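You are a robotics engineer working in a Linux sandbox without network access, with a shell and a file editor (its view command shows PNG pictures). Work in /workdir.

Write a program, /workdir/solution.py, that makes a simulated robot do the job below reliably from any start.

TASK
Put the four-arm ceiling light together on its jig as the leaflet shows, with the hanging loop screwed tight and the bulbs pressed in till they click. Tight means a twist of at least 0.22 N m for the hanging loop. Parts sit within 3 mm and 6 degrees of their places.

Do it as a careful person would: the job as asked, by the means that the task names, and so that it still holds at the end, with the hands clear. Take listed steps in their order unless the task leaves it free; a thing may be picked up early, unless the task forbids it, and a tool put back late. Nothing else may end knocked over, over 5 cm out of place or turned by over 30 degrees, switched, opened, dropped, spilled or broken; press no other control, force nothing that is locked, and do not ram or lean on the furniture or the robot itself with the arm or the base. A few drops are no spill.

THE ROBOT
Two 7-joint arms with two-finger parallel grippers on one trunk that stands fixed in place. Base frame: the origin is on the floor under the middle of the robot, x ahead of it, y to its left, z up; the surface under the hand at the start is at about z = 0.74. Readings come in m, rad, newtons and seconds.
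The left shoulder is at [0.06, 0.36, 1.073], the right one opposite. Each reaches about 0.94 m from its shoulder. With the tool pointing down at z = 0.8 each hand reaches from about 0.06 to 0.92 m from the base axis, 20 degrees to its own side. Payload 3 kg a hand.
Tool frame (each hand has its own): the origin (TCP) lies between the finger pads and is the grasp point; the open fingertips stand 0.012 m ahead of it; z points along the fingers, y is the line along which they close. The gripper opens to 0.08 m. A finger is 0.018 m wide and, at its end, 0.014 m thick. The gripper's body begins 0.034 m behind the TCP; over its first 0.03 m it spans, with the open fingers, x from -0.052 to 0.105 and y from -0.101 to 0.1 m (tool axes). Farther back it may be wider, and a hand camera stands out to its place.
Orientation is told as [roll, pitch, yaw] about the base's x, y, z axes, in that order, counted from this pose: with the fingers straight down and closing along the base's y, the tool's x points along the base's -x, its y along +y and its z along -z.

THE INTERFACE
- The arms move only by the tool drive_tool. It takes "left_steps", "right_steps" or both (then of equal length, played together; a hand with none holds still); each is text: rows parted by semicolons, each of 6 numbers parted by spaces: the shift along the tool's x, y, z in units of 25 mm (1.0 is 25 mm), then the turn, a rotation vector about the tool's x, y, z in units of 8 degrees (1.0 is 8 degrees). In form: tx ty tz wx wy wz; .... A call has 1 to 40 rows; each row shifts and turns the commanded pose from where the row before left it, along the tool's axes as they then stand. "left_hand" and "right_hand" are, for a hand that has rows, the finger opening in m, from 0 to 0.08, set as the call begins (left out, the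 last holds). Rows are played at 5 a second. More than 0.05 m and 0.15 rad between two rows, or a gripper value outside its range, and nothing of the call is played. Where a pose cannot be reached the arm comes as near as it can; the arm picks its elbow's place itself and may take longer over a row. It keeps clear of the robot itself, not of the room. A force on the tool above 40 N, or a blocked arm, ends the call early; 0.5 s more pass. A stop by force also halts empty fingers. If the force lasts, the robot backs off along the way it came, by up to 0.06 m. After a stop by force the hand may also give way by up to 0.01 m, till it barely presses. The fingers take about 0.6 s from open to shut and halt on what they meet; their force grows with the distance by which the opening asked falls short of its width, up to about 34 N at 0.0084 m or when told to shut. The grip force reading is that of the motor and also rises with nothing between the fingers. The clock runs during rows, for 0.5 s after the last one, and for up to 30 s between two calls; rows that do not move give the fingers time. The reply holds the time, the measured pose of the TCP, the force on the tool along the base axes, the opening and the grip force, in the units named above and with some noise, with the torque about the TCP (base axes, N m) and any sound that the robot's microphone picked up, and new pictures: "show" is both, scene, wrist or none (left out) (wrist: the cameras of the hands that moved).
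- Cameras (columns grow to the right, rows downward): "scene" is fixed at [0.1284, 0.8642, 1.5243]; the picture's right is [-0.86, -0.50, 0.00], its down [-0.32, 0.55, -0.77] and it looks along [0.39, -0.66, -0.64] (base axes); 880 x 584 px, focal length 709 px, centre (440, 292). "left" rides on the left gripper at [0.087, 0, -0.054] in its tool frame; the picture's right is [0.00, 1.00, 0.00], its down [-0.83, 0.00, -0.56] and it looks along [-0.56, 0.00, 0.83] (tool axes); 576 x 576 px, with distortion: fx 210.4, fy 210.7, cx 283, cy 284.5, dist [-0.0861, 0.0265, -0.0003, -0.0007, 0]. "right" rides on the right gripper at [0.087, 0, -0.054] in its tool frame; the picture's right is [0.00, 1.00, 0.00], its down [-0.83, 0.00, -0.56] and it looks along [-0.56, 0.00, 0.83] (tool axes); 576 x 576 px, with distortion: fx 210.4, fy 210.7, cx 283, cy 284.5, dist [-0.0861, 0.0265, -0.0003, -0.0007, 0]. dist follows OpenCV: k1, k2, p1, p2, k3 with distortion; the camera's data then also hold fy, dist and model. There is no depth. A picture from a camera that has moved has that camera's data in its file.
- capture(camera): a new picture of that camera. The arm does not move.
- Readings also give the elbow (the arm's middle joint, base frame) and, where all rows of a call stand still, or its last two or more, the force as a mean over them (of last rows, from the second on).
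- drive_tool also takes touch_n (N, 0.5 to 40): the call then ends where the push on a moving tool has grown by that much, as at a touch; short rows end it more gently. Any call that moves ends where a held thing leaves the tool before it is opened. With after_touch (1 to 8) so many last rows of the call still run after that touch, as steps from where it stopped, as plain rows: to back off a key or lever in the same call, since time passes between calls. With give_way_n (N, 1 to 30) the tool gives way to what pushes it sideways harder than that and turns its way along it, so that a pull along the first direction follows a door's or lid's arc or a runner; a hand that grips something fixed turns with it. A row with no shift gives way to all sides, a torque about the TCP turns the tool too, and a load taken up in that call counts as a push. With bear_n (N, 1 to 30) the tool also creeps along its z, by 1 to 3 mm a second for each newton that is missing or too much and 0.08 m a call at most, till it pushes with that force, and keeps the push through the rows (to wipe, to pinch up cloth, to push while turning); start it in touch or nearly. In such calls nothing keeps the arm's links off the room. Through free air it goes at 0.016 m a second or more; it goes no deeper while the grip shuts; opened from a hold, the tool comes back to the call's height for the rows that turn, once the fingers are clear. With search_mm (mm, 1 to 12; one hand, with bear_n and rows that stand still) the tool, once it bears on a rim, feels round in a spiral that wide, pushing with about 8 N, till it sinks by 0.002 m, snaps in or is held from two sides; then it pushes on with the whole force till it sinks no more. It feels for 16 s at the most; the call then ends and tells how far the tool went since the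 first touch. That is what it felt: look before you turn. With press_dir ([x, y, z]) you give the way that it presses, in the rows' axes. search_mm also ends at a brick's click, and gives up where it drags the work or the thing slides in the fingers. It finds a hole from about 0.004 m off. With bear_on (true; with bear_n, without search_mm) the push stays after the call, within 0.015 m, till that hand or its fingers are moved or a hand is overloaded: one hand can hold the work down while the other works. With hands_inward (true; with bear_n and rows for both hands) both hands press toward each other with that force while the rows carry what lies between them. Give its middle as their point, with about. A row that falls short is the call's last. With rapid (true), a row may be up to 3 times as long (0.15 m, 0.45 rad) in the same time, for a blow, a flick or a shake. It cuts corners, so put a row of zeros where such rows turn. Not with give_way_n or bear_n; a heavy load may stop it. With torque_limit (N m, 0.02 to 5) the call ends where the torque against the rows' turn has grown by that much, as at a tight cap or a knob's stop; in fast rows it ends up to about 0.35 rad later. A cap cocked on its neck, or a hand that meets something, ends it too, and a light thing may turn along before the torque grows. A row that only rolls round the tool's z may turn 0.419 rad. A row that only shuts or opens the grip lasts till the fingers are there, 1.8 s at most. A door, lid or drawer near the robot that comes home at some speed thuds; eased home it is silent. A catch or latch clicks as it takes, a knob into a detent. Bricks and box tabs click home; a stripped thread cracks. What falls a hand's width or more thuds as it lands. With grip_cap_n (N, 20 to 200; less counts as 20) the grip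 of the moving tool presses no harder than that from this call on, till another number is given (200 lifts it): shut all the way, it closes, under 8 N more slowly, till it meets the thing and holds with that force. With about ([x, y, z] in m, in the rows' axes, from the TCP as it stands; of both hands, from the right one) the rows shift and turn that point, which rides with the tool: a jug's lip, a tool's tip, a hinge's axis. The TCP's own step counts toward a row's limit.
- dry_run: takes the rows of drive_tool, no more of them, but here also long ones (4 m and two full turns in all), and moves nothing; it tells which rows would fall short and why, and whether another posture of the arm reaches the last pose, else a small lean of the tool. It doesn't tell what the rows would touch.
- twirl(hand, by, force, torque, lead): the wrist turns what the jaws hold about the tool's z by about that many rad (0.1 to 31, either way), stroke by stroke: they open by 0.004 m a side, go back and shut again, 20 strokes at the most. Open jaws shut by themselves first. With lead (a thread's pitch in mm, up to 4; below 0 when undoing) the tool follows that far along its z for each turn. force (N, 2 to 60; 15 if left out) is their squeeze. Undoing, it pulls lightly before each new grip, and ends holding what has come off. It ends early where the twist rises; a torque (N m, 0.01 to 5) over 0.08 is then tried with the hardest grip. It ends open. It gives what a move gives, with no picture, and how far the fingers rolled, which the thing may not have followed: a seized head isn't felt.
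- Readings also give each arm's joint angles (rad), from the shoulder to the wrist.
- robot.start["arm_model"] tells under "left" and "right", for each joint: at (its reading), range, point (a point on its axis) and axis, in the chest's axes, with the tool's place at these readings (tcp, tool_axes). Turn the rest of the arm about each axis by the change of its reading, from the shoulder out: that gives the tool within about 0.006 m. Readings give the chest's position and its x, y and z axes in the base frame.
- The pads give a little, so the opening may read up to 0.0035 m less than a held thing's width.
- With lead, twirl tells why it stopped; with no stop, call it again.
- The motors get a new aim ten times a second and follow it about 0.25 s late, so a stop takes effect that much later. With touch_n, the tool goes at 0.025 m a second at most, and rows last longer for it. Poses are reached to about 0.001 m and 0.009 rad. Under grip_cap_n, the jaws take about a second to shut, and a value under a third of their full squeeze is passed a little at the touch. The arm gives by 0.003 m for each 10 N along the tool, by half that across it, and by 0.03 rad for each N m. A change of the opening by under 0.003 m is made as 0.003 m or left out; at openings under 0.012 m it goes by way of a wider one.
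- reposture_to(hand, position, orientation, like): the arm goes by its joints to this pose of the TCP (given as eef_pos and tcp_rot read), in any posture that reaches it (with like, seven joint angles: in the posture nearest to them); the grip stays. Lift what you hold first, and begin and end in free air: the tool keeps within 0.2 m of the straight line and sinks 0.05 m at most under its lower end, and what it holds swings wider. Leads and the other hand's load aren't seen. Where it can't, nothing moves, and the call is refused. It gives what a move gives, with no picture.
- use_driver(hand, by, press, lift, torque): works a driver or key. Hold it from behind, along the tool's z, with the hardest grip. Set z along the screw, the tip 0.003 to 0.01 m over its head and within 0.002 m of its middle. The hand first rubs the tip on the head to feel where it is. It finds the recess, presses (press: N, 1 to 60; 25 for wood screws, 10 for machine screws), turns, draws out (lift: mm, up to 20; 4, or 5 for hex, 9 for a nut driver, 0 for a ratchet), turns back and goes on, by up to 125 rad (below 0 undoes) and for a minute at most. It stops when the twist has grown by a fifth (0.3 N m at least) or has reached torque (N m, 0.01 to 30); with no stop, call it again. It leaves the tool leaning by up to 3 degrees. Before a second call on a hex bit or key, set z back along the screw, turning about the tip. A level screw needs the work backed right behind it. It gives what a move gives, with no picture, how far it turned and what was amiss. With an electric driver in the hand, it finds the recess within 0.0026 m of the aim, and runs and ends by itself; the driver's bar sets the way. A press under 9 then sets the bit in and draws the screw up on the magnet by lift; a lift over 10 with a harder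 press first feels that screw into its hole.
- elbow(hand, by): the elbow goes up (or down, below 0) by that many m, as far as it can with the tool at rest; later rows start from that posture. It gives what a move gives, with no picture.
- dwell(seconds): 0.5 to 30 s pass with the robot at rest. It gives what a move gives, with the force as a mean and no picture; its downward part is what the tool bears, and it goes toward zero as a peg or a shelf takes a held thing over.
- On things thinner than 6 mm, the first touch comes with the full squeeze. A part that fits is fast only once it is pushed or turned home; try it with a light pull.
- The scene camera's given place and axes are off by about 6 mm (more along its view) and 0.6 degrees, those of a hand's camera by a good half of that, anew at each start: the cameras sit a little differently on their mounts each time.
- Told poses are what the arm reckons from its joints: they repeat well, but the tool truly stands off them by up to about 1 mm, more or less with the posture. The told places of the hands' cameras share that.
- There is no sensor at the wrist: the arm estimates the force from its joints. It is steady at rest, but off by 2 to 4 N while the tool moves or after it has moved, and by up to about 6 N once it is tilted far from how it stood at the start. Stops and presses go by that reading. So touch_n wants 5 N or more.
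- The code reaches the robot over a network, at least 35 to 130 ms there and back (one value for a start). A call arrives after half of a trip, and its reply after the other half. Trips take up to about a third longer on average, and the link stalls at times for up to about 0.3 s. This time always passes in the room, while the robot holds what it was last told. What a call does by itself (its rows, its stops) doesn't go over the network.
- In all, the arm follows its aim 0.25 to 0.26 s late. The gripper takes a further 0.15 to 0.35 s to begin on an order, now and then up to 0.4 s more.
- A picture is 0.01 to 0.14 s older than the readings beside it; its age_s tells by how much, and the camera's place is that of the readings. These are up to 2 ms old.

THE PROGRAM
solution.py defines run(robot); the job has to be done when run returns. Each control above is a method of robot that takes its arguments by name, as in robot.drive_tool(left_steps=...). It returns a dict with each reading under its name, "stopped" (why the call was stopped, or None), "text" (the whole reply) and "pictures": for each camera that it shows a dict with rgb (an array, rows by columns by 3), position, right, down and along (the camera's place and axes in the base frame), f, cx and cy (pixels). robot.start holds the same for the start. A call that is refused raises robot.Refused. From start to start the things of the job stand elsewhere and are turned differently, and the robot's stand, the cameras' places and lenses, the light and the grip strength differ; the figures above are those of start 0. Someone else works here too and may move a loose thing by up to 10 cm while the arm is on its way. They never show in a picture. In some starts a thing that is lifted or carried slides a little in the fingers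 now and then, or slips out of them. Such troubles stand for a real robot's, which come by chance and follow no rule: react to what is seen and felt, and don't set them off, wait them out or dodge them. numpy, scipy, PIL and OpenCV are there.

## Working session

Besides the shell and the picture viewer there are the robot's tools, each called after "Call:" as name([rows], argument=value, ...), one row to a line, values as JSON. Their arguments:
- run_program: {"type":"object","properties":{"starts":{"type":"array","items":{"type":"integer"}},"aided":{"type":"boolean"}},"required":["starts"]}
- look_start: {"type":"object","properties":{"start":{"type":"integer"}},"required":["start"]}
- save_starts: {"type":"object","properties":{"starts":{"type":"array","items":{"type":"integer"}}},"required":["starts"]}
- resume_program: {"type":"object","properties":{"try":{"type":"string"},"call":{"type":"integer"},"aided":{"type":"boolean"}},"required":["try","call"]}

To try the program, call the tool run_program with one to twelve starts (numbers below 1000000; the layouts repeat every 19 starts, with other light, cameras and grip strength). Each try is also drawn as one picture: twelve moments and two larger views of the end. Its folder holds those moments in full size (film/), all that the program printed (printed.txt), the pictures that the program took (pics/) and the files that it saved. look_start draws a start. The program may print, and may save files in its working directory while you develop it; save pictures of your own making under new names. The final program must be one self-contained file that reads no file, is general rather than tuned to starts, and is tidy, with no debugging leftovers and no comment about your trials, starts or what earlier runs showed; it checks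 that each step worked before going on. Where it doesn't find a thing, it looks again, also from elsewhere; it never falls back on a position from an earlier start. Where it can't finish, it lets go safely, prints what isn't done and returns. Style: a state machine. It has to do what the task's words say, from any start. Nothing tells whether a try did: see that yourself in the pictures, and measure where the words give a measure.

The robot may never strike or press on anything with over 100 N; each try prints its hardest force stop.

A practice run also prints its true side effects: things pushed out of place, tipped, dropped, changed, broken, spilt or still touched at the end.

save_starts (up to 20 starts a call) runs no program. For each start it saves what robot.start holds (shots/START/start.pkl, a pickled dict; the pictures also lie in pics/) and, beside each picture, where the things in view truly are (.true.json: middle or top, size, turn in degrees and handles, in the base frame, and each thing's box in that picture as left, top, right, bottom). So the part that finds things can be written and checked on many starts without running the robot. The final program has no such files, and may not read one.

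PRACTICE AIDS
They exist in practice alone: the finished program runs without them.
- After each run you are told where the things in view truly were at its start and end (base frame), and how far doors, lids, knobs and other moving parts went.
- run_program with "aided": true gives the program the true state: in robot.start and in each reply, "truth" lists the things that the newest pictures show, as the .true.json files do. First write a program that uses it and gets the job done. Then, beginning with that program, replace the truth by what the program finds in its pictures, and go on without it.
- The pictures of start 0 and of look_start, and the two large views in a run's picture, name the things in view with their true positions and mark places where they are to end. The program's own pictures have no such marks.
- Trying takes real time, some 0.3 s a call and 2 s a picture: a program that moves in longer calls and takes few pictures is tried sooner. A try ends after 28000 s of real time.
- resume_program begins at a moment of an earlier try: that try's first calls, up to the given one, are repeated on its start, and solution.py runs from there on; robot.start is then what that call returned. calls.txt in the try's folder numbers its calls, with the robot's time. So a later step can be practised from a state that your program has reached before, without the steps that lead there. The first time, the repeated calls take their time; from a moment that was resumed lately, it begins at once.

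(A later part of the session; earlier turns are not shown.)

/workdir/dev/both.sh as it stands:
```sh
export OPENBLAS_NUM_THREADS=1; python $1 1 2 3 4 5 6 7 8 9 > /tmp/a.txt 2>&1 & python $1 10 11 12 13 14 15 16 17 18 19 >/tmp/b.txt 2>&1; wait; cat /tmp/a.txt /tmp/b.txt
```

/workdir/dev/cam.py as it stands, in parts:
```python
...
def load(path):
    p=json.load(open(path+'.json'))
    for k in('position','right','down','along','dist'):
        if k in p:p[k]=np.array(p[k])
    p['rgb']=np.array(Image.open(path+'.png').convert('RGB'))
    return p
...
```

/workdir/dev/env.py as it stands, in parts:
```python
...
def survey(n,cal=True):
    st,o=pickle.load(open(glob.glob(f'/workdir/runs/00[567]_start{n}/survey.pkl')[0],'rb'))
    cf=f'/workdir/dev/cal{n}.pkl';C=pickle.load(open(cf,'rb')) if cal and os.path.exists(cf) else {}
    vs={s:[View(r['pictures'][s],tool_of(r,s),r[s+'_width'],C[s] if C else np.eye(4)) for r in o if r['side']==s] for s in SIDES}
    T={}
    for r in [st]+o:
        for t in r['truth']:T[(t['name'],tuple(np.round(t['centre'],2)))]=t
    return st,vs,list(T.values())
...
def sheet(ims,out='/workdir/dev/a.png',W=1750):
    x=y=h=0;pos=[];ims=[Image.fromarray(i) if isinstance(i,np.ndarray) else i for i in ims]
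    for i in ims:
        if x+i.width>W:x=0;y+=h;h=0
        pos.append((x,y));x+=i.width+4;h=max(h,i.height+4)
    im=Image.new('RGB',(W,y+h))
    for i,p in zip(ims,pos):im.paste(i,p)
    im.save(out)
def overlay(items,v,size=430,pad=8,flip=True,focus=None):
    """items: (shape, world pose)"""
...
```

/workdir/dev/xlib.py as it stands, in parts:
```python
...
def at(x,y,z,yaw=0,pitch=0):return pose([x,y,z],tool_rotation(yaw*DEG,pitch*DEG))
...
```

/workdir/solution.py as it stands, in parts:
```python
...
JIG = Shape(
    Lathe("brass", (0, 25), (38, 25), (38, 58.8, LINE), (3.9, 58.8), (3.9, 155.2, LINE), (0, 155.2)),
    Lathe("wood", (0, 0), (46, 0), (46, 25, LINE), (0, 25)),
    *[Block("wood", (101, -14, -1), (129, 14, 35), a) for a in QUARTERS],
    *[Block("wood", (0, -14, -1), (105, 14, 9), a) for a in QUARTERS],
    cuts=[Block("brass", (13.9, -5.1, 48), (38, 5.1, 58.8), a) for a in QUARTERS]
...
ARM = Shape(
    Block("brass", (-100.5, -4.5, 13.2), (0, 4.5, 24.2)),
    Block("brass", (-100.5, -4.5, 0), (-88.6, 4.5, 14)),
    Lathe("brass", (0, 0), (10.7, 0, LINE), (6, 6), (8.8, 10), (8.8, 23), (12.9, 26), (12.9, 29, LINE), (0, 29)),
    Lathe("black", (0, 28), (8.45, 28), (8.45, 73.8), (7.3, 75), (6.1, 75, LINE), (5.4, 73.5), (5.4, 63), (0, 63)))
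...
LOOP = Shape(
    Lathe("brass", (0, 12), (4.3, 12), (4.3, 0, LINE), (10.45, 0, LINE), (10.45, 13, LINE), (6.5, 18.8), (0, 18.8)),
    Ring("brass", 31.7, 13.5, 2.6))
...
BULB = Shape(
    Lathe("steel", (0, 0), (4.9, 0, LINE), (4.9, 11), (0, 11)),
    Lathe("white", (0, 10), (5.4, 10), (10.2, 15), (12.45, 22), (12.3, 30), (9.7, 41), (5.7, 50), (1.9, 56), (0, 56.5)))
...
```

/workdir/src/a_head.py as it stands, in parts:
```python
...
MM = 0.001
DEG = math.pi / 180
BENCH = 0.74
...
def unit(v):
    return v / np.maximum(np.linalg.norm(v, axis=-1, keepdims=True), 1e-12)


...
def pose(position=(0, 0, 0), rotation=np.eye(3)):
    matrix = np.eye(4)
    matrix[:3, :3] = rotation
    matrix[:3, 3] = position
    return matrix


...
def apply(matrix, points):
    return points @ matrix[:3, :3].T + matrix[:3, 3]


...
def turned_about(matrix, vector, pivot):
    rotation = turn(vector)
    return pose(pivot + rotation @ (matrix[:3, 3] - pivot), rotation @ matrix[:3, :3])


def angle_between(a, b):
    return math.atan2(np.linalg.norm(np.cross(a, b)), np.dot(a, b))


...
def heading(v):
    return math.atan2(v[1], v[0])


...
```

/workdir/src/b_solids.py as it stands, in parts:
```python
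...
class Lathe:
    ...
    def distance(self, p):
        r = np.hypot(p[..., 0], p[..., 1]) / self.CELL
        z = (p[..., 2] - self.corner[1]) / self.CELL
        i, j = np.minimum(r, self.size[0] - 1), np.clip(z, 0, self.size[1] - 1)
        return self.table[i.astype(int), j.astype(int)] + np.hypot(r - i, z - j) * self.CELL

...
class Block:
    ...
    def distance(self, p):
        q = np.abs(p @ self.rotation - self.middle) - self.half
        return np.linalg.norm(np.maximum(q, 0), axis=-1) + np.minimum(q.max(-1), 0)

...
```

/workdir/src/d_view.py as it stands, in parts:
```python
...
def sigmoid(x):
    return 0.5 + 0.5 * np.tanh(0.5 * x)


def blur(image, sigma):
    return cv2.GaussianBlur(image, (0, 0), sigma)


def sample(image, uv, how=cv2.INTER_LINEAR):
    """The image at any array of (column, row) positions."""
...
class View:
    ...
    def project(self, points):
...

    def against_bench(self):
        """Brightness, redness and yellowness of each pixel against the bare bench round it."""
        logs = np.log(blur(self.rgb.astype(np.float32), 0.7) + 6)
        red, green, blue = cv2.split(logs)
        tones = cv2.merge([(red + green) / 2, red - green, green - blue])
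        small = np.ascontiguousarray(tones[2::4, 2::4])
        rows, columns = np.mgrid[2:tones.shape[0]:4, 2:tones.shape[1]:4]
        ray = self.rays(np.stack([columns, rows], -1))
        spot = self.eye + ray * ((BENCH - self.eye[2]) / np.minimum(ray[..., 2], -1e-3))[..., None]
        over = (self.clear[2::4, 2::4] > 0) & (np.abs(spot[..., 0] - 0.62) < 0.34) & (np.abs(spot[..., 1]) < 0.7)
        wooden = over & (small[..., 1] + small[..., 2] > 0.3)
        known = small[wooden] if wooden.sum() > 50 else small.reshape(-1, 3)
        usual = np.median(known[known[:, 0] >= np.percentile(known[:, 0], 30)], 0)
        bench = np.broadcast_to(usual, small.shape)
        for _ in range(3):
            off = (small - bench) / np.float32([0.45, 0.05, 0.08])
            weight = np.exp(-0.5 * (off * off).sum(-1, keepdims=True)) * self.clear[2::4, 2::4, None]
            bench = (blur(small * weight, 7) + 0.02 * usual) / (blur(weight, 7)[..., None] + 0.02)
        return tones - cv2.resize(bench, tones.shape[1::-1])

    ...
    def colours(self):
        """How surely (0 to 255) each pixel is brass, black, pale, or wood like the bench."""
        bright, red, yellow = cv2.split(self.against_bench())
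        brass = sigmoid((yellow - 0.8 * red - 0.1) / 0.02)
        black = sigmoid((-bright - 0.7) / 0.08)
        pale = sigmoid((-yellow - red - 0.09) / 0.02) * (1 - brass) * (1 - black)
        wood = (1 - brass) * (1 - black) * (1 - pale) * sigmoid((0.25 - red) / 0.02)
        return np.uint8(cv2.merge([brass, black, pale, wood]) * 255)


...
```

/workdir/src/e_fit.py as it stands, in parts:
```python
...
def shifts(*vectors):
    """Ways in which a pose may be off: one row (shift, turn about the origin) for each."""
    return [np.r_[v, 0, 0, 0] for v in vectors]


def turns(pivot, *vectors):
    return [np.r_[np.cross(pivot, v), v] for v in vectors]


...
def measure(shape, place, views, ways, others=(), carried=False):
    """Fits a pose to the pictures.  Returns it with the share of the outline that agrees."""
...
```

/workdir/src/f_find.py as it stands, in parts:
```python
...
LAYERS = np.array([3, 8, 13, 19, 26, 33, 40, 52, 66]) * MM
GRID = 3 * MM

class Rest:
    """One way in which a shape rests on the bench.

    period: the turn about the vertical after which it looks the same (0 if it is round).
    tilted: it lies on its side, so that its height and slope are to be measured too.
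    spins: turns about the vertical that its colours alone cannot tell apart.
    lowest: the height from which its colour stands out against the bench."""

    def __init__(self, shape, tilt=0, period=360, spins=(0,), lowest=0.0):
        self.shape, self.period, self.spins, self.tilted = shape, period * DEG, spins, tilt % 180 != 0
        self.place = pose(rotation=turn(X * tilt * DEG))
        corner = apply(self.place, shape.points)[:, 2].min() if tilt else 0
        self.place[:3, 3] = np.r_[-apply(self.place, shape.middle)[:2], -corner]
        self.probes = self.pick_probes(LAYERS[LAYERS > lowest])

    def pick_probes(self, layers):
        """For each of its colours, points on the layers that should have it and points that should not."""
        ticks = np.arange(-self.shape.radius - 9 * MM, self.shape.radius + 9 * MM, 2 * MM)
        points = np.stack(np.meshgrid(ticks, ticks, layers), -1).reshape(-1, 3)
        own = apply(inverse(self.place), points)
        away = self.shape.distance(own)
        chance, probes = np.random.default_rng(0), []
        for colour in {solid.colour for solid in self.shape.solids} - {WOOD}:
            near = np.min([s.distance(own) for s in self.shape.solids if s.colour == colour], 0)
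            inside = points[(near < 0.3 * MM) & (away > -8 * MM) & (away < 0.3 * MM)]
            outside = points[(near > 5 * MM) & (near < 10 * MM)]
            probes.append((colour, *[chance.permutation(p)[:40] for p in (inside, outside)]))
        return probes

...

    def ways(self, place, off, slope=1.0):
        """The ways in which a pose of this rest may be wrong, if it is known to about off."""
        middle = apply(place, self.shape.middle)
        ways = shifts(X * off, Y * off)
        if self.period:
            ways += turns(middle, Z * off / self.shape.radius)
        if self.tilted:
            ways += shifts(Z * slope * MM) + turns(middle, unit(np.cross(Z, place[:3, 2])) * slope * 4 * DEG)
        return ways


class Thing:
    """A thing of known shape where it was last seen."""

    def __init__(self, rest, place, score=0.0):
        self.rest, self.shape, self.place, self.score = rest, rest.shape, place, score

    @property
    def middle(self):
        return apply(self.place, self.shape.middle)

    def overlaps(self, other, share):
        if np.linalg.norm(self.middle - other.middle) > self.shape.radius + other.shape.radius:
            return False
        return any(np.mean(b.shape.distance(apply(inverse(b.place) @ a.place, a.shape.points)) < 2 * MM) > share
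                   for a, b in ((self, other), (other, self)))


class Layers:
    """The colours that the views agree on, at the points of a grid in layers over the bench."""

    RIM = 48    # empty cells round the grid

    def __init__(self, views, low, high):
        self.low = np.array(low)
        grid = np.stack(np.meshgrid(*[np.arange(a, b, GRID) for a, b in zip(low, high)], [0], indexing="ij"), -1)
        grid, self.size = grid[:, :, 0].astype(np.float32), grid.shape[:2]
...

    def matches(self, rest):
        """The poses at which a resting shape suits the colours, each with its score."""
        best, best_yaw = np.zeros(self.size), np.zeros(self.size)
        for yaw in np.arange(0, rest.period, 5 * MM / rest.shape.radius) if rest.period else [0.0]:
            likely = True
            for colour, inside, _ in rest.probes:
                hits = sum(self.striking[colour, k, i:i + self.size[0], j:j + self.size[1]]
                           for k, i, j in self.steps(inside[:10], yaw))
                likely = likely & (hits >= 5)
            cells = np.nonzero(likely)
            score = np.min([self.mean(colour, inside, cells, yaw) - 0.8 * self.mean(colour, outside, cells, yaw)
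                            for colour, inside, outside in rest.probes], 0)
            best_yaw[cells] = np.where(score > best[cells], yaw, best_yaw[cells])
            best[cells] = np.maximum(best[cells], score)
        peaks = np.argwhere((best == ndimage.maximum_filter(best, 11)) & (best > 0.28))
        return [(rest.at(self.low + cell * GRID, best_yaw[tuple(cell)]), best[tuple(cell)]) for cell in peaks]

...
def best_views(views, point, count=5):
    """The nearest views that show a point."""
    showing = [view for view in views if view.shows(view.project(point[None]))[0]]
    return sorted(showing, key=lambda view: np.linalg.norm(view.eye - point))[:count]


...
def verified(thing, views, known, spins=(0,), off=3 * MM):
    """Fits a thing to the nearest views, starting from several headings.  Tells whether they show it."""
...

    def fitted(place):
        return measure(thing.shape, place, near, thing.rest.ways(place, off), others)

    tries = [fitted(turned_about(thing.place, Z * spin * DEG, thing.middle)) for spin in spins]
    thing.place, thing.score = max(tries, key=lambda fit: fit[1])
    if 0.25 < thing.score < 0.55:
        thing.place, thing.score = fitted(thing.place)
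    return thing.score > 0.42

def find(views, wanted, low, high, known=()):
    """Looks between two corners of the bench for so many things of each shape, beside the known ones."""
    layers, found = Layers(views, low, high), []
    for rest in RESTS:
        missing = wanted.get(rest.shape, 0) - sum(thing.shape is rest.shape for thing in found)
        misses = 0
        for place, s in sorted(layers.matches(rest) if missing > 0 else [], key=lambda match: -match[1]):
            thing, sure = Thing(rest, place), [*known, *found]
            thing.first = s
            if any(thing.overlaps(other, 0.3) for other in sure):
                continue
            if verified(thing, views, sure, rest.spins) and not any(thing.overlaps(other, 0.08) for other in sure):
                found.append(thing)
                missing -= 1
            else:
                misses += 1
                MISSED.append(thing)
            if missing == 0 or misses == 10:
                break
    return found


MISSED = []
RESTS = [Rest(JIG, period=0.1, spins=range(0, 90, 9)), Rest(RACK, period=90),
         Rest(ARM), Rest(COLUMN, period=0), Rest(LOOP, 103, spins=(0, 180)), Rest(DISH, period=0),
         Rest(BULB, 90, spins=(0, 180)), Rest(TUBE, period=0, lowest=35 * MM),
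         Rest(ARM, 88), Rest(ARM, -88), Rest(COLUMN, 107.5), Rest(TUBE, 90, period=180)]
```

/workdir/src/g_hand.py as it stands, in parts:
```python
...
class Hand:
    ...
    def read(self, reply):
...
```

View /workdir/dev/a.png

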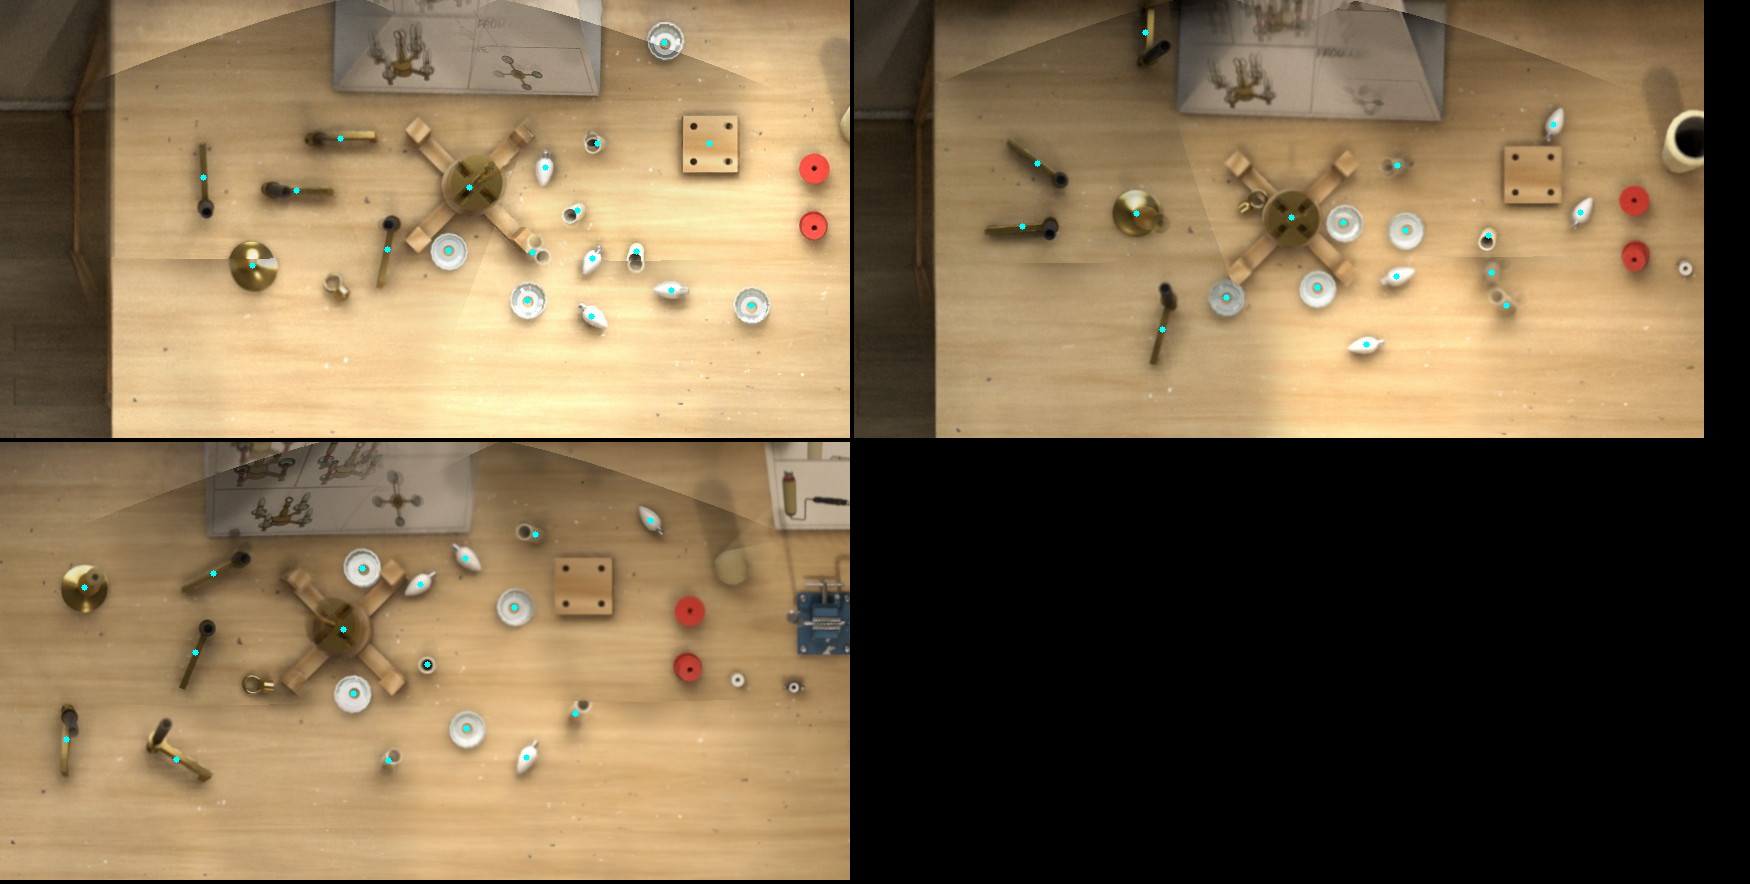

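```bash
cd /workdir; python - <<'EOF'
s=open('src/f_find.py').read()
s=s.replace("inside = points[(near < 0.3 * MM) & (away > -8 * MM) & (away < 0.3 * MM)]","inside = points[(near < -0.6 * MM) & (away > -8 * MM) & (away < 0)]")
s=s.replace("Rest(LOOP, 103, spins=(0, 180))","Rest(LOOP, 103, spins=range(0, 360, 30))")
s=s.replace('''    def fitted(place):
        return measure(thing.shape, place, near, thing.rest.ways(place, off), others)

    tries = [fitted(turned_about(thing.place, Z * spin * DEG, thing.middle)) for spin in spins]
    thing.place, thing.score = max(tries, key=lambda fit: fit[1])
    if 0.25 < thing.score < 0.55:
        thing.place, thing.score = fitted(thing.place)
''','''    def fitted(place, count):
        return measure(thing.shape, place, near[:count], thing.rest.ways(place, off), others)

    tries = [fitted(turned_about(thing.place, Z * spin * DEG, thing.middle), 2) for spin in spins]
    thing.place, thing.score = max(tries, key=lambda fit: fit[1])
    if thing.score > 0.25:
        thing.place, thing.score = fitted(thing.place, len(near))
''')
open('src/f_find.py','w').write(s)
s=open('src/d_view.py').read()
s=s.replace("black = sigmoid((-bright - 0.7) / 0.08)","black = sigmoid((-bright - 0.62) / 0.08)")
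open('src/d_view.py','w').write(s)
EOF
cat > dev/t20.py <<'EOF'
exec(open('/workdir/dev/env.py').read())
for n,c,r in ((10,(.54,.14),4),(11,(.675,.04),4),(15,(.61,.265),4),(11,(.72,-.405),1),(15,(.77,-.255),1)):
    st,vs,T=survey(n);views=vs['left']+vs['right'];c=np.array(c)
    L=Layers(views,c-.15,c+.15)
    print(n,[((apply(P,RESTS[r].shape.middle)[:2]*1e3).round(),round(heading(P[:3,2 if r==4 else 0])/DEG),round(s,2)) for P,s in L.matches(RESTS[r])])
    i,j=50+48,50+48
    if r==4:print(L.agreed[0,1,i-8:i+9,j-8:j+9]//26)
    else:print(L.agreed[1,2,i+3:i+17,j+3:j+17]//26)
EOF
python dev/t20.py
```

```text
10 [(array([540., 143.]), 40, np.float64(0.51)), (array([540., 290.]), 148, np.float64(0.45)), (array([543.,  80.]), 137, np.float64(0.54)), (array([558., 263.]), -36, np.float64(0.46)), (array([567.,  77.]), 29, np.float64(0.56)), (array([600., 251.]), -79, np.float64(0.38)), (array([612., 284.]), -25, np.float64(0.42)), (array([645.,  59.]), 29, np.float64(0.44)), (array([687., 164.]), 148, np.float64(0.49)), (array([687., 263.]), 137, np.float64(0.38)), (array([690., 239.]), -115, np.float64(0.36))]
[[0 0 0 1 1 1 0 0 0 0 0 0 0 0 0 0 0]
 [0 0 1 1 2 5 7 4 2 0 0 0 0 0 0 0 0]
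 [0 1 2 3 6 7 9 9 5 1 0 0 0 0 0 0 0]
 [0 2 3 6 6 6 7 9 9 5 1 0 0 0 0 0 0]
 [0 2 4 6 5 5 6 8 9 9 3 1 0 0 0 0 0]
 [0 1 6 7 2 2 5 6 8 9 7 3 1 0 0 0 0]
 [0 0 4 6 4 3 3 5 7 9 8 7 3 1 0 0 0]
 [0 0 1 4 6 3 2 2 7 8 5 3 2 3 2 0 0]
 [0 0 0 1 4 6 5 4 5 4 3 2 1 1 1 1 0]
 [0 0 0 0 1 3 5 4 3 1 0 0 0 0 1 1 0]
 [0 0 0 0 0 2 5 5 1 0 0 0 0 0 2 2 1]
 [0 0 0 0 0 2 4 4 1 0 0 0 1 1 2 2 1]
 [0 0 0 0 0 0 2 2 1 0 0 0 1 2 3 1 1]
 [0 0 0 0 0 0 0 1 2 1 1 2 2 3 1 1 1]
 [0 0 0 0 0 0 0 1 3 2 2 3 3 3 1 1 1]
 [0 0 0 0 0 0 0 0 1 2 5 5 4 2 1 0 0]
 [0 0 0 0 0 0 0 0 0 1 2 2 1 0 0 0 0]]
11 [(array([630., -29.]), -126, np.float64(0.4)), (array([657.,  61.]), 137, np.float64(0.54)), (array([669., -29.]), -36, np.float64(0.35)), (array([684.,  58.]), 18, np.float64(0.56))]
[[5 3 4 1 1 0 0 0 0 0 0 0 0 0 0 0 0]
 [5 3 3 1 1 0 0 0 0 0 0 0 0 0 0 0 0]
 [5 3 3 1 1 1 0 0 0 0 0 2 5 5 3 0 0]
 [5 3 3 1 2 2 1 0 1 2 4 7 9 9 7 1 0]
 [4 3 3 2 3 2 1 1 3 4 8 9 9 8 6 4 1]
 [3 3 3 3 3 3 4 4 5 8 9 9 7 6 7 9 6]
 [3 5 3 3 3 2 2 2 4 9 9 8 6 6 9 9 8]
 [4 3 2 5 2 2 2 3 3 3 8 8 6 8 9 9 8]
 [4 1 4 5 4 2 1 2 2 3 6 7 6 7 8 8 5]
 [2 1 5 1 1 1 1 1 2 4 7 8 8 7 7 3 0]
 [2 3 4 0 0 0 2 2 3 3 7 8 6 2 0 0 0]
 [1 4 4 0 0 0 1 3 3 3 7 6 1 0 0 0 0]
 [1 3 4 1 0 0 0 2 3 4 7 5 0 0 0 0 0]
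 [1 2 2 3 1 0 0 3 3 6 6 2 0 0 0 0 0]
 [0 2 2 2 2 2 3 2 3 5 6 1 0 0 0 0 0]
 [0 0 1 2 2 1 1 1 1 2 2 0 0 0 0 0 0]
 [0 0 0 1 1 1 1 0 0 0 0 0 0 0 0 0 0]]
15 [(array([460., 343.]), -93, np.float64(0.53)), (array([460., 370.]), 105, np.float64(0.53)), (array([511., 415.]), -36, np.float64(0.31)), (array([607., 394.]), 137, np.float64(0.49)), (array([610., 271.]), 94, np.float64(0.68)), (array([628., 391.]), 29, np.float64(0.51)), (array([670., 373.]), 29, np.float64(0.41)), (array([679., 148.]), 83, np.float64(0.41)), (array([691., 364.]), 29, np.float64(0.38)), (array([694., 346.]), -137, np.float64(0.37)), (array([712., 343.]), -47, np.float64(0.38)), (array([712., 364.]), 40, np.float64(0.36)), (array([733., 115.]), -36, np.float64(0.36)), (array([760., 373.]), -126, np.float64(0.34)), (array([760., 394.]), 137, np.float64(0.34))]
[[0 0 0 0 0 0 0 0 0 0 0 0 0 0 0 0 0]
 [0 0 0 0 0 0 0 0 0 0 0 0 0 0 0 0 0]
 [0 0 0 0 0 0 0 0 0 0 0 0 0 0 0 0 0]
 [0 0 0 0 0 0 0 0 0 0 1 2 2 2 1 0 0]
 [0 1 2 2 2 1 1 1 1 4 6 6 6 6 4 1 1]
 [1 5 8 9 9 9 8 6 6 7 6 4 2 1 2 4 1]
 [2 8 9 9 9 9 9 9 6 7 3 1 1 2 2 4 4]
 [2 8 9 9 9 9 9 9 8 5 0 0 0 1 1 3 5]
 [1 3 6 8 8 9 9 9 9 3 0 0 0 0 2 3 5]
 [1 3 4 5 6 6 9 9 9 3 0 0 0 0 2 3 4]
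 [0 4 6 8 8 8 9 9 9 6 1 0 0 1 2 3 3]
 [0 1 6 7 8 8 8 8 8 7 4 2 2 2 3 4 4]
 [0 0 1 2 2 2 2 2 4 3 5 7 6 5 6 5 4]
 [0 0 0 0 0 1 1 1 1 2 2 3 5 5 4 4 1]
 [0 0 0 0 0 0 0 0 0 1 1 1 1 0 2 0 0]
 [0 0 0 0 0 0 0 0 0 0 0 0 0 0 0 0 0]
 [0 0 0 0 0 0 0 0 0 0 0 0 0 0 0 0 0]]
11 [(array([ 720., -405.]), 0, np.float64(0.42))]
[[0 0 0 0 0 0 0 0 0 0 0 0 0 1]
 [0 0 0 0 0 0 0 0 0 0 0 0 0 1]
 [0 0 0 0 0 0 0 0 0 0 0 0 0 1]
 [0 0 0 0 0 0 0 0 0 0 0 0 0 1]
 [0 0 0 0 0 0 0 0 0 0 0 0 0 1]
 [0 0 0 0 0 0 0 0 0 0 0 0 0 1]
 [0 0 0 0 0 1 6 5 0 0 0 0 0 1]
 [0 0 0 0 0 2 7 7 0 0 0 0 0 0]
 [0 0 0 0 0 0 2 2 0 0 0 0 0 0]
 [0 0 0 0 0 0 0 0 0 0 0 0 0 0]
 [0 0 0 0 0 0 0 0 0 0 0 0 0 0]
 [0 0 0 0 0 0 0 0 0 0 0 0 0 0]
 [0 0 0 0 0 0 0 0 0 0 0 0 0 0]
 [0 0 0 0 0 0 0 0 0 0 0 0 0 0]]
15 [(array([ 770., -255.]), 0, np.float64(0.41))]
[[0 0 0 0 0 0 0 0 0 0 0 0 0 1]
 [0 0 0 0 0 0 0 0 0 0 0 0 0 1]
 [0 0 0 0 0 0 0 0 0 0 0 0 0 1]
 [0 0 0 0 0 0 0 0 0 0 0 0 0 1]
 [0 0 0 0 0 0 0 0 0 0 0 0 0 1]
 [0 0 0 0 0 0 1 1 0 0 0 0 0 1]
 [0 0 0 0 0 1 7 7 1 0 0 0 0 1]
 [0 0 0 0 0 0 7 6 0 0 0 0 0 1]
 [0 0 0 0 0 0 0 0 0 0 0 0 0 1]
 [0 0 0 0 0 0 0 0 0 0 0 0 0 0]
 [0 0 0 0 0 0 0 0 0 0 0 0 0 0]
 [0 0 0 0 0 0 0 0 0 0 0 0 0 0]
 [0 0 0 0 0 0 0 0 0 0 0 0 0 0]
 [0 0 0 0 0 0 0 0 0 0 0 0 0 0]]
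```

```bash
cd /workdir; python - <<'EOF'
s=open('src/d_view.py').read()
s=s.replace('''    def against_bench(self):''','''    def beside(self, things, margin=2.5 * MM):
        """Mask of the pixels that neither the hand nor one of the things covers."""
        free = self.clear.copy()
        for thing in things:
            points = apply(thing.place, thing.shape.points)
            uv = np.rint(self.project(points)).astype(int)
            uv = uv[((uv >= 0) & (uv < free.shape[::-1])).all(1)]
            if len(uv):
                size = min(15, math.ceil(margin * self.focal[0] / np.linalg.norm(points - self.eye, axis=1).mean()))
                dots = np.zeros_like(free)
                dots[uv[:, 1], uv[:, 0]] = 1
                free &= 1 - cv2.dilate(dots, np.ones((2 * size + 1,) * 2))
        return free

    def against_bench(self):''')
s=s.replace('''        """How surely (0 to 255) each pixel is brass, black, pale, or wood like the bench."""''','''        """How surely (0 to 255) each pixel is brass, black, pale, or of any colour but that of wood."""''')
s=s.replace('''        pale = sigmoid((-yellow - red - 0.09) / 0.02) * (1 - brass) * (1 - black)
        wood = (1 - brass) * (1 - black) * (1 - pale) * sigmoid((0.25 - red) / 0.02)
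        return np.uint8(cv2.merge([brass, black, pale, wood]) * 255)''','''        grey = sigmoid((-yellow - red - 0.09) / 0.02)
        foreign = np.maximum.reduce([grey, sigmoid((red - 0.3) / 0.02), brass * sigmoid((bright + 0.9) / 0.08)])
        return np.uint8(cv2.merge([brass, black, grey * (1 - brass) * (1 - black), foreign]) * 255)''')
open('src/d_view.py','w').write(s)
s=open('src/f_find.py').read()
a=s.index('class Layers:');b=s.index('    def matches(')
s=s[:a]+'''def agreement(views, masks, low, high, heights, cell):
    """Layer by layer over a grid: the mean colours of the views that see each point, and their weight."""
    grid = np.stack(np.meshgrid(*[np.arange(a, b, cell) for a, b in zip(low, high)], [0], indexing="ij"), -1)
    grid = grid[:, :, 0].astype(np.float32)
    for height in heights:
        grid[..., 2] = BENCH + height
        total, weights = np.zeros((*grid.shape[:2], 4), np.float32), np.zeros(grid.shape[:2], np.float32)
        for view, mask in zip(views, masks):
            bounds = np.clip((view.eye[:2, None] + [-0.6, 0.6] - np.c_[low]) / cell, 0, None).astype(int)
            area = slice(*bounds[0]), slice(*bounds[1])
            uv, offset = view.project(grid[area]), grid[area] - view.eye.astype(np.float32)
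            weight = sample(mask, uv, cv2.INTER_NEAREST) / (1 + (np.einsum("ijk,ijk->ij", offset, offset) / 0.2) ** 4)
            total[area] += sample(view.colours, uv) * weight[..., None]
            weights[area] += weight
        yield total / (weights[..., None] + 0.02), weights


class Layers:
    """The colours that the views agree on over a part of the bench, apart from the known things."""

    RIM = 48    # cells added round the grid

    def __init__(self, views, low, high, known):
        self.low = np.array(low)
        agreed, striking = [], []
        for mean, weights in agreement(views, [view.beside(known) for view in views], low, high, LAYERS, GRID):
            mean = cv2.copyMakeBorder(mean[..., :3], *[self.RIM] * 4, cv2.BORDER_REPLICATE)
            agreed.append(np.uint8(mean))
            striking.append(np.uint8(mean - 0.8 * cv2.blur(mean, (41, 41)) > 70))
        self.agreed, self.striking = (np.moveaxis(maps, -1, 0).copy() for maps in (agreed, striking))
        self.size = weights.shape

'''+s[b:]
s=s.replace('''    layers, found = Layers(views, low, high), []
    for rest in RESTS:
        missing = wanted.get(rest.shape, 0) - sum(thing.shape is rest.shape for thing in found)
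        misses = 0
''','''    layers, found = None, []
    for rest in RESTS:
        missing = wanted.get(rest.shape, 0) - sum(thing.shape is rest.shape for thing in found)
        misses = 0
        if missing > 0 and (layers is None or found and rest.shape is LOOP):
            layers = Layers(views, low, high, [*known, *found])
''')
open('src/f_find.py','w').write(s)
EOF
bash dev/both.sh dev/t18.py
```

```text
1 cpu 17.2 missing {'bulb': 1} misses 10 lowest ('bulb', 0.59, 0.76) ('dish', 0.6, 0.65) best miss ('bulb', 0.39, array([ 667., -179.]))
    truth candle bulb [0.665, -0.179, 0.752] 94 (np.float64(0.10717385658472527), 'tube')
2 cpu 14.2 missing {} misses 0 lowest ('dish', 0.56, 0.69) ('bulb', 0.61, 0.79) best miss
    tilted [ 761.55 -187.72  752.55] 85 0.61
3 cpu 17.1 missing {'column': 1} misses 6 lowest ('dish', 0.51, 0.68) ('dish', 0.54, 0.69) best miss ('column', 0.17, array([842., 331.]))
    truth brass column [0.874, 0.328, 0.783] 0 (np.float64(0.26183182240364306), 'loop')
    tilted [ 603.43 -480.2   752.18] 94 0.65
4 cpu 13.2 missing {'column': 1} misses 12 lowest ('loop', 0.5, 0.65) ('jig', 0.57, 0.49) best miss ('column', 0.24, array([948., 246.]))
    truth brass column [0.402, 0.486, 0.783] 0 (np.float64(0.18870538147825047), 'arm')
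    tilted [ 478.3  -213.51  752.05] 95 0.61
5 cpu 12.0 missing {} misses 0 lowest ('loop', 0.59, 0.7) ('tube', 0.6, 0.84) best miss
6 cpu 15.3 missing {'column': 1} misses 9 lowest ('dish', 0.47, 0.65) ('tube', 0.48, 0.85) best miss ('column', 0.26, array([958., 285.]))
    truth brass column [0.748, 0.562, 0.783] 0 (np.float64(0.21764025409694515), 'arm')
7 cpu 13.0 missing {} misses 0 lowest ('dish', 0.56, 0.69) ('jig', 0.6, 0.53) best miss
    tilted [ 380.77 -275.59  752.2 ] 94 0.66
8 cpu 12.6 missing {} misses 0 lowest ('dish', 0.58, 0.68) ('bulb', 0.59, 0.76) best miss
9 cpu 18.3 missing {'column': 1} misses 7 lowest ('dish', 0.5, 0.65) ('dish', 0.5, 0.68) best miss ('column', 0.22, array([664.,  66.]))
    truth brass column [0.668, 0.077, 0.783] 0 (np.float64(0.07007358780853798), 'tube')
10 cpu 14.3 missing {} misses 0 lowest ('loop', 0.52, 0.5) ('dish', 0.58, 0.71) best miss
11 cpu 19.7 missing {'loop': 1} misses 6 lowest ('tube', 0.45, 0.82) ('tube', 0.45, 0.8) best miss ('loop', 0.28, array([677.,  38.]))
    tilted [ 660.71 -482.86  752.15] 99 0.51
12 cpu 12.6 missing {} misses 0 lowest ('loop', 0.61, 0.61) ('dish', 0.62, 0.67) best miss
13 cpu 14.7 missing {} misses 0 lowest ('loop', 0.47, 0.61) ('arm', 0.55, 0.57) best miss
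14 cpu 16.9 missing {'column': 1} misses 8 lowest ('jig', 0.51, 0.53) ('loop', 0.51, 0.74) best miss ('column', 0.22, array([989., 548.]))
    truth brass column [0.609, 0.366, 0.783] 0 (np.float64(0.10657641849653145), 'arm')
    tilted [ 523.1  -316.04  752.28] 95 0.63
15 cpu 19.5 missing {} misses 1 lowest ('tube', 0.45, 0.82) ('tube', 0.48, 0.85) best miss ('rack', 0.22, array([ 728., -635.]))
16 cpu 17.9 missing {} misses 0 lowest ('jig', 0.52, 0.52) ('bulb', 0.54, 0.76) best miss
17 cpu 14.0 missing {} misses 0 lowest ('dish', 0.57, 0.68) ('jig', 0.62, 0.52) best miss
18 cpu 13.0 missing {'column': 1} misses 6 lowest ('dish', 0.55, 0.66) ('dish', 0.59, 0.69) best miss ('column', 0.17, array([868., 381.]))
    truth brass column [0.853, 0.402, 0.783] 0 (np.float64(0.1933931218293607), 'loop')
19 cpu 13.0 missing {'column': 1} misses 8 lowest ('dish', 0.57, 0.7) ('jig', 0.62, 0.52) best miss ('column', 0.15, array([698., 404.]))
    truth brass column [0.695, 0.381, 0.783] 0 (np.float64(0.10220662950930286), 'arm')
```

```bash
cd /workdir; cat > dev/t20.py <<'EOF'
exec(open('/workdir/dev/env.py').read())
r=3
print([ (len(i),len(o)) for c,i,o in RESTS[r].probes]);print((RESTS[r].probes[0][1][:12]*1e3).T);print(RESTS[r].probes[0][1].mean(0)*1e3,RESTS[r].probes[0][2].mean(0)*1e3)
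for n,c in ((3,(.874,.328)),(4,(.402,.486)),(19,(.695,.381))):
    st,vs,T=survey(n);views=vs['left']+vs['right'];c=np.array(c)
    L=Layers(views,c-.15,c+.15,[])
    print(n,[((apply(P,RESTS[r].shape.middle)[:2]*1e3).round(),round(s,2)) for P,s in L.matches(RESTS[r])])
    for k in (0,2,5):print(L.agreed[0,k,98,80:118]//26)
EOF
python dev/t20.py
```

```text
[(40, 40)]
[[-24.  24.  -4.   8.   2. -14.   6. -12.  -0. -16.  16.  -6.]
 [ -6.  18.  12.   2.   6.  32.  -6.  -0.  12.  -0.  24.   2.]
 [  3.   3.   3.  66.   8.   3.   3.   8.   3.   3.   3.  40.]]
[-2.7   4.75 14.05] [-2.4  -1.25 24.58]
3 [(array([880., 313.]), np.float64(0.5))]
[0 0 0 0 0 2 8 8 9 9 9 9 9 9 9 9 9 9 9 9 9 9 9 9 9 9 9 9 9 9 8 4 1 0 0 0 0 0]
[0 0 0 0 0 1 5 7 8 8 8 8 8 8 9 9 9 9 9 9 9 9 9 8 8 8 8 8 7 7 7 2 0 0 0 0 0 0]
[0 0 1 1 1 1 1 2 5 8 9 9 9 9 9 9 9 9 9 9 9 9 9 9 9 9 9 8 8 6 4 0 0 0 0 0 0 0]
4 [(array([402., 465.]), np.float64(0.49))]
[0 0 0 0 0 2 9 9 9 9 9 9 9 9 9 7 7 7 7 8 9 9 9 9 9 9 9 9 9 9 8 1 1 1 1 1 1 1]
[0 0 2 2 2 3 4 8 9 9 9 9 9 9 9 9 9 9 9 9 9 9 9 9 9 9 9 9 9 8 8 1 1 1 1 1 1 0]
[2 2 2 2 2 2 2 2 6 6 6 6 7 9 9 9 9 9 9 9 9 9 9 9 8 8 8 8 8 5 4 0 0 0 0 0 0 0]
19 [(array([590., 459.]), np.float64(0.36)), (array([695., 360.]), np.float64(0.49)), (array([695., 378.]), np.float64(0.48)), (array([779., 303.]), np.float64(0.3))]
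[1 1 1 1 1 2 8 8 8 8 8 8 9 9 9 9 9 9 9 9 9 9 9 9 9 9 9 8 8 8 8 2 0 0 0 0 0 0]
[1 1 2 2 2 2 6 8 8 8 8 8 8 8 9 9 9 9 9 9 9 9 9 9 9 9 8 8 8 8 5 2 2 1 0 0 0 0]
[2 2 2 1 2 3 4 8 8 8 8 8 9 9 9 9 9 9 9 9 9 9 9 9 9 9 8 8 8 4 3 3 2 2 2 2 2 0]
```

```bash
cd /workdir; python - <<'EOF'
s=open('src/f_find.py').read()
s=s.replace('''        away = self.shape.distance(own)
''','''        away = self.shape.distance(own)
        aside = cKDTree(apply(self.place, self.shape.points)[:, :2]).query(points[:, :2])[0] > 3.5 * MM
''').replace("outside = points[(near > 5 * MM) & (near < 10 * MM)]","outside = points[aside & (near > 4 * MM) & (near < 10 * MM)]")
s=s.replace("chance.permutation(p)[:40]","chance.permutation(p)[:60]")
s=s.replace('''    tries = [fitted(turned_about(thing.place, Z * spin * DEG, thing.middle), 2) for spin in spins]
''','''    count = 2 if len(spins) > 2 else 4
    tries = [fitted(turned_about(thing.place, Z * spin * DEG, thing.middle), count) for spin in spins]
''')
s=s.replace("Rest(JIG, period=0.1, spins=range(0, 90, 9))","Rest(JIG, period=0.1, spins=range(0, 90, 9), lowest=45 * MM)")
open('src/f_find.py','w').write(s)
EOF
sed -i 's/print(\[ (len/#/' dev/t20.py; python - <<'EOF'
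exec(open('/workdir/dev/env.py').read())
for r in RESTS:print([(c,len(i),len(o)) for c,i,o in r.probes])
EOF
```

```text
[(0, 60, 0)]
[(1, 60, 0)]
[(0, 60, 60), (1, 60, 60)]
[(0, 60, 60)]
[(0, 60, 60)]
[(2, 60, 60)]
[(2, 60, 60)]
[(2, 18, 60)]
[(0, 60, 60), (1, 60, 60)]
[(0, 60, 60), (1, 60, 60)]
[(0, 60, 60)]
[(2, 60, 60)]
```

```bash
cd /workdir; python - <<'EOF'
s=open('src/f_find.py').read()
s=s.replace('''        aside = cKDTree(apply(self.place, self.shape.points)[:, :2]).query(points[:, :2])[0] > 3.5 * MM
''','''        plan = apply(self.place, self.shape.points[self.shape.colours != WOOD])[:, :2]
        aside = cKDTree(plan).query(points[:, :2])[0] > 3.5 * MM
''')
open('src/f_find.py','w').write(s)
EOF
bash dev/both.sh dev/t18.py | grep -v tilted
```

```text
1 cpu 24.4 missing {} misses 0 lowest ('bulb', 0.6, 0.83) ('dish', 0.6, 0.83) best miss
2 cpu 22.2 missing {} misses 0 lowest ('dish', 0.56, 0.88) ('bulb', 0.62, 0.87) best miss
3 cpu 30.1 missing {} misses 1 lowest ('dish', 0.51, 0.85) ('dish', 0.54, 0.86) best miss ('jig', 0.1, array([854., 330.]))
4 cpu 18.7 missing {} misses 0 lowest ('loop', 0.5, 0.72) ('jig', 0.57, 0.6) best miss
5 cpu 17.7 missing {} misses 0 lowest ('loop', 0.59, 0.73) ('tube', 0.6, 0.83) best miss
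6 cpu 14.8 missing {} misses 0 lowest ('dish', 0.47, 0.82) ('tube', 0.48, 0.83) best miss
7 cpu 15.3 missing {} misses 0 lowest ('dish', 0.56, 0.9) ('jig', 0.6, 0.61) best miss
8 cpu 14.7 missing {} misses 0 lowest ('dish', 0.58, 0.87) ('dish', 0.59, 0.88) best miss
9 cpu 16.7 missing {} misses 0 lowest ('dish', 0.5, 0.84) ('dish', 0.5, 0.87) best miss
10 cpu 21.2 missing {} misses 0 lowest ('loop', 0.52, 0.56) ('dish', 0.59, 0.9) best miss
11 cpu 30.1 missing {'loop': 1} misses 10 lowest ('tube', 0.45, 0.82) ('tube', 0.45, 0.79) best miss ('loop', 0.34, array([677.,  41.]))
12 cpu 21.7 missing {} misses 0 lowest ('loop', 0.61, 0.7) ('dish', 0.62, 0.86) best miss
13 cpu 21.5 missing {} misses 0 lowest ('loop', 0.47, 0.67) ('arm', 0.55, 0.61) best miss
14 cpu 25.2 missing {} misses 0 lowest ('loop', 0.51, 0.78) ('jig', 0.51, 0.64) best miss
15 cpu 18.2 missing {} misses 1 lowest ('tube', 0.45, 0.8) ('tube', 0.49, 0.85) best miss ('rack', 0.22, array([ 728., -642.]))
16 cpu 21.8 missing {} misses 0 lowest ('jig', 0.52, 0.64) ('loop', 0.54, 0.82) best miss
17 cpu 20.0 missing {} misses 0 lowest ('dish', 0.57, 0.86) ('jig', 0.62, 0.62) best miss
18 cpu 21.2 missing {} misses 0 lowest ('dish', 0.55, 0.85) ('dish', 0.59, 0.88) best miss
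19 cpu 16.2 missing {} misses 0 lowest ('dish', 0.57, 0.9) ('jig', 0.62, 0.63) best miss
```

```bash
cd /workdir; cat > dev/t20.py <<'EOF'
exec(open('/workdir/dev/env.py').read())
st,vs,T=survey(11);views=vs['left']+vs['right']
known=[Thing(RESTS[k],P) for k,P in pickle.load(open('dev/found11.pkl','rb'))]
best=[]
for yaw in range(0,360,30):
    t=Thing(RESTS[4],RESTS[4].at((.677,.036),yaw*DEG));verified(t,views,known);best.append(t);print(yaw,t.middle*1e3,round(heading(t.place[:3,2])/DEG),round(angle_between(t.place[:3,2],Z)/DEG),round(t.score,2))
t=max(best,key=lambda t:t.score)
sheet([overlay([(LOOP,t.place)],v,size=330,pad=14) for v in best_views(views,t.middle,10)])
EOF
python dev/t20.py
```

```text
0 [676.29  35.5  747.23] -89 102 0.22
30 [676.77  41.15 748.12] -59 97 0.34
60 [675.62  38.9  747.45] -34 102 0.31
90 [675.57  33.47 747.44] 0 105 0.26
120 [673.84  32.35 747.14] 35 103 0.27
150 [679.78  27.58 747.12] 59 101 0.38
180 [676.5   31.99 746.95] 90 104 0.23
210 [674.61  37.31 747.66] 123 101 0.26
240 [676.56  39.34 747.33] 149 100 0.27
270 [672.52  34.38 747.47] 176 105 0.27
300 [680.3   35.52 747.68] -152 103 0.21
330 [679.74  35.07 747.26] -120 103 0.24
```

View /workdir/dev/a.png

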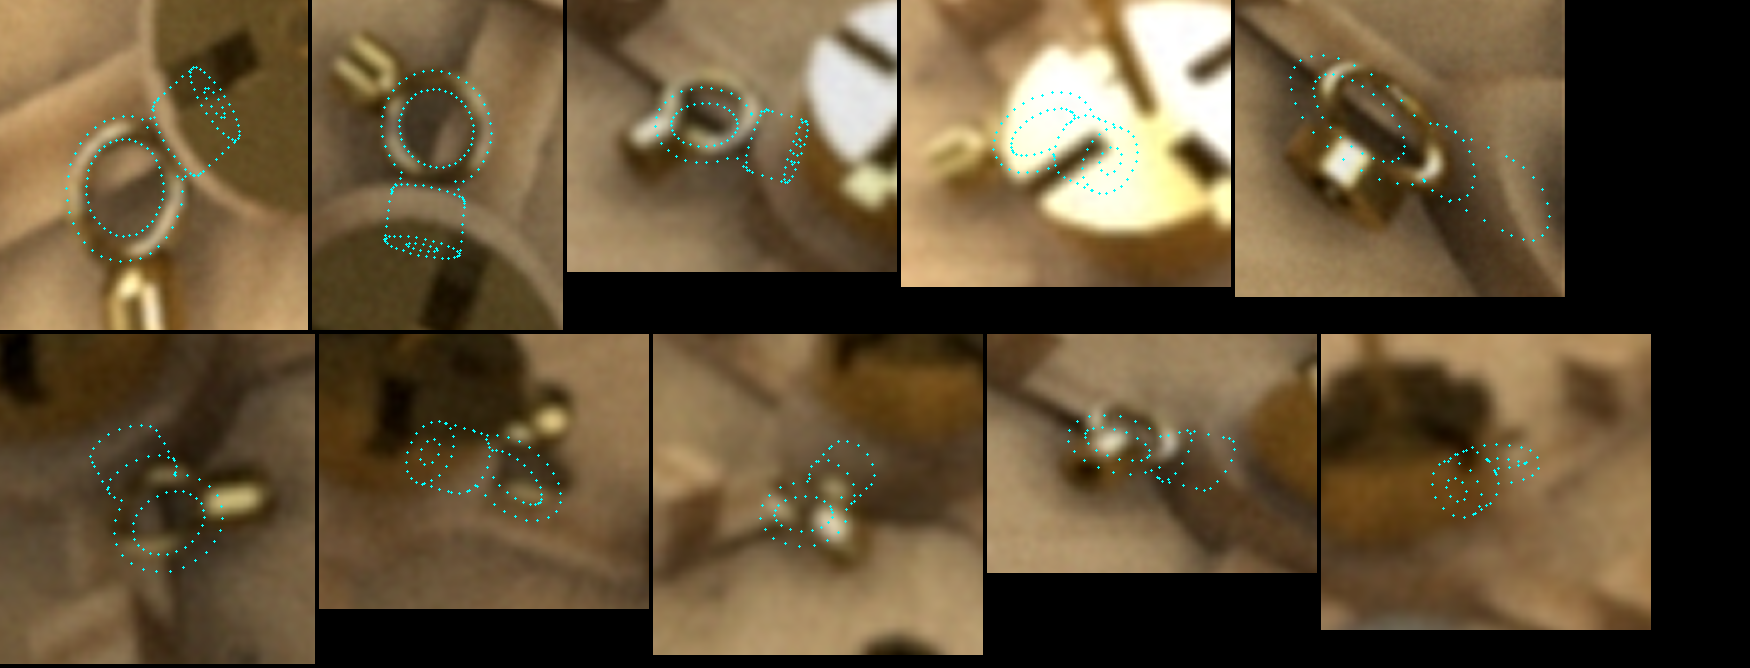

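```bash
cd /workdir; python - <<'EOF'
s=open('src/f_find.py').read()
a=s.index('class Rest:');b=s.index('        self.place = pose(rotation')
s=s[:a]+'''class Rest:
    """One way in which a shape rests on the bench.

    tilt: degrees by which its axis leans from the vertical.
    period: the turn about the vertical after which it looks the same (0 if it is round).
    spins: turns about the vertical that its colours alone cannot tell apart.
    lowest: the height from which its colour stands out against the bench.
    slack: how freely its height and slope may vary, as when it is propped on something."""

    def __init__(self, shape, tilt=0, period=360, spins=(0,), lowest=0.0, slack=None):
        self.shape, self.period, self.spins = shape, period * DEG, spins
        self.slack = float(tilt != 0) if slack is None else slack
'''+s[b:]
a=s.index('    def ways(');b=s.index('class Thing')
s=s[:a]+'''    def ways(self, place, off, slack=1.0):
        """The ways in which a pose of this rest may be wrong, if it is known to about off."""
        middle, slack = apply(place, self.shape.middle), slack * self.slack
        ways = shifts(X * off, Y * off)
        if self.period:
            ways += turns(middle, Z * off / self.shape.radius)
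        if slack:
            ways += shifts(Z * slack * MM) + turns(middle, *place[:3, :2].T * slack * 4 * DEG)
            ways += turns(middle, place[:3, 2] * slack * 2 * DEG) if self.shape in (ARM, LOOP) else []
        return ways


'''+s[b:]
s=s.replace("ways += shifts(Z * slack * MM) + turns(middle, *place[:3, :2].T * slack * 4 * DEG)","level_axes = [unit(np.cross(Z, place[:3, 2]))] if abs(place[2, 2]) < 0.7 else [X, Y]\n            ways += shifts(Z * slack * MM) + turns(middle, *np.array(level_axes) * slack * 4 * DEG)")
s=s.replace("         Rest(ARM, 88),","         Rest(LOOP, 87, spins=range(0, 360, 30), slack=2), Rest(BULB, 90, spins=(0, 180), slack=3),\n         Rest(ARM, 88),")
open('src/f_find.py','w').write(s)
EOF
python dev/t18.py 11
cat > dev/t21.py <<'EOF'
exec(open('/workdir/dev/env.py').read())
ims=[]
for n in (3,8,15):
    st,vs,T=survey(n);views=vs['left']+vs['right']
    known=[Thing(RESTS[k],P) for k,P in pickle.load(open(f'dev/found{n}.pkl','rb'))]
    masks=[v.beside(known) for v in views]
    for m,w in agreement(views,masks,(.25,-.85),(1.1,.8),(.004,.03,.07,.11,.145),.005):
        im=np.stack([m[...,3],m[...,3]*(m[...,3]>200),np.clip(w,0,4)*30],-1).astype(np.uint8)[::-1,::-1].copy();ims.append(im)
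sheet(ims,W=1700)
EOF
python dev/t21.py
```

```text
11 cpu 53.6 missing {} misses 10 lowest ('tube', 0.45, 0.82) ('tube', 0.45, 0.79) best miss ('loop', 0.33, array([676.,  41.]))
    tilted [ 800.9  -438.58  752.87] 94 0.54
    tilted [ 660.61 -482.94  751.94] 100 0.51
```

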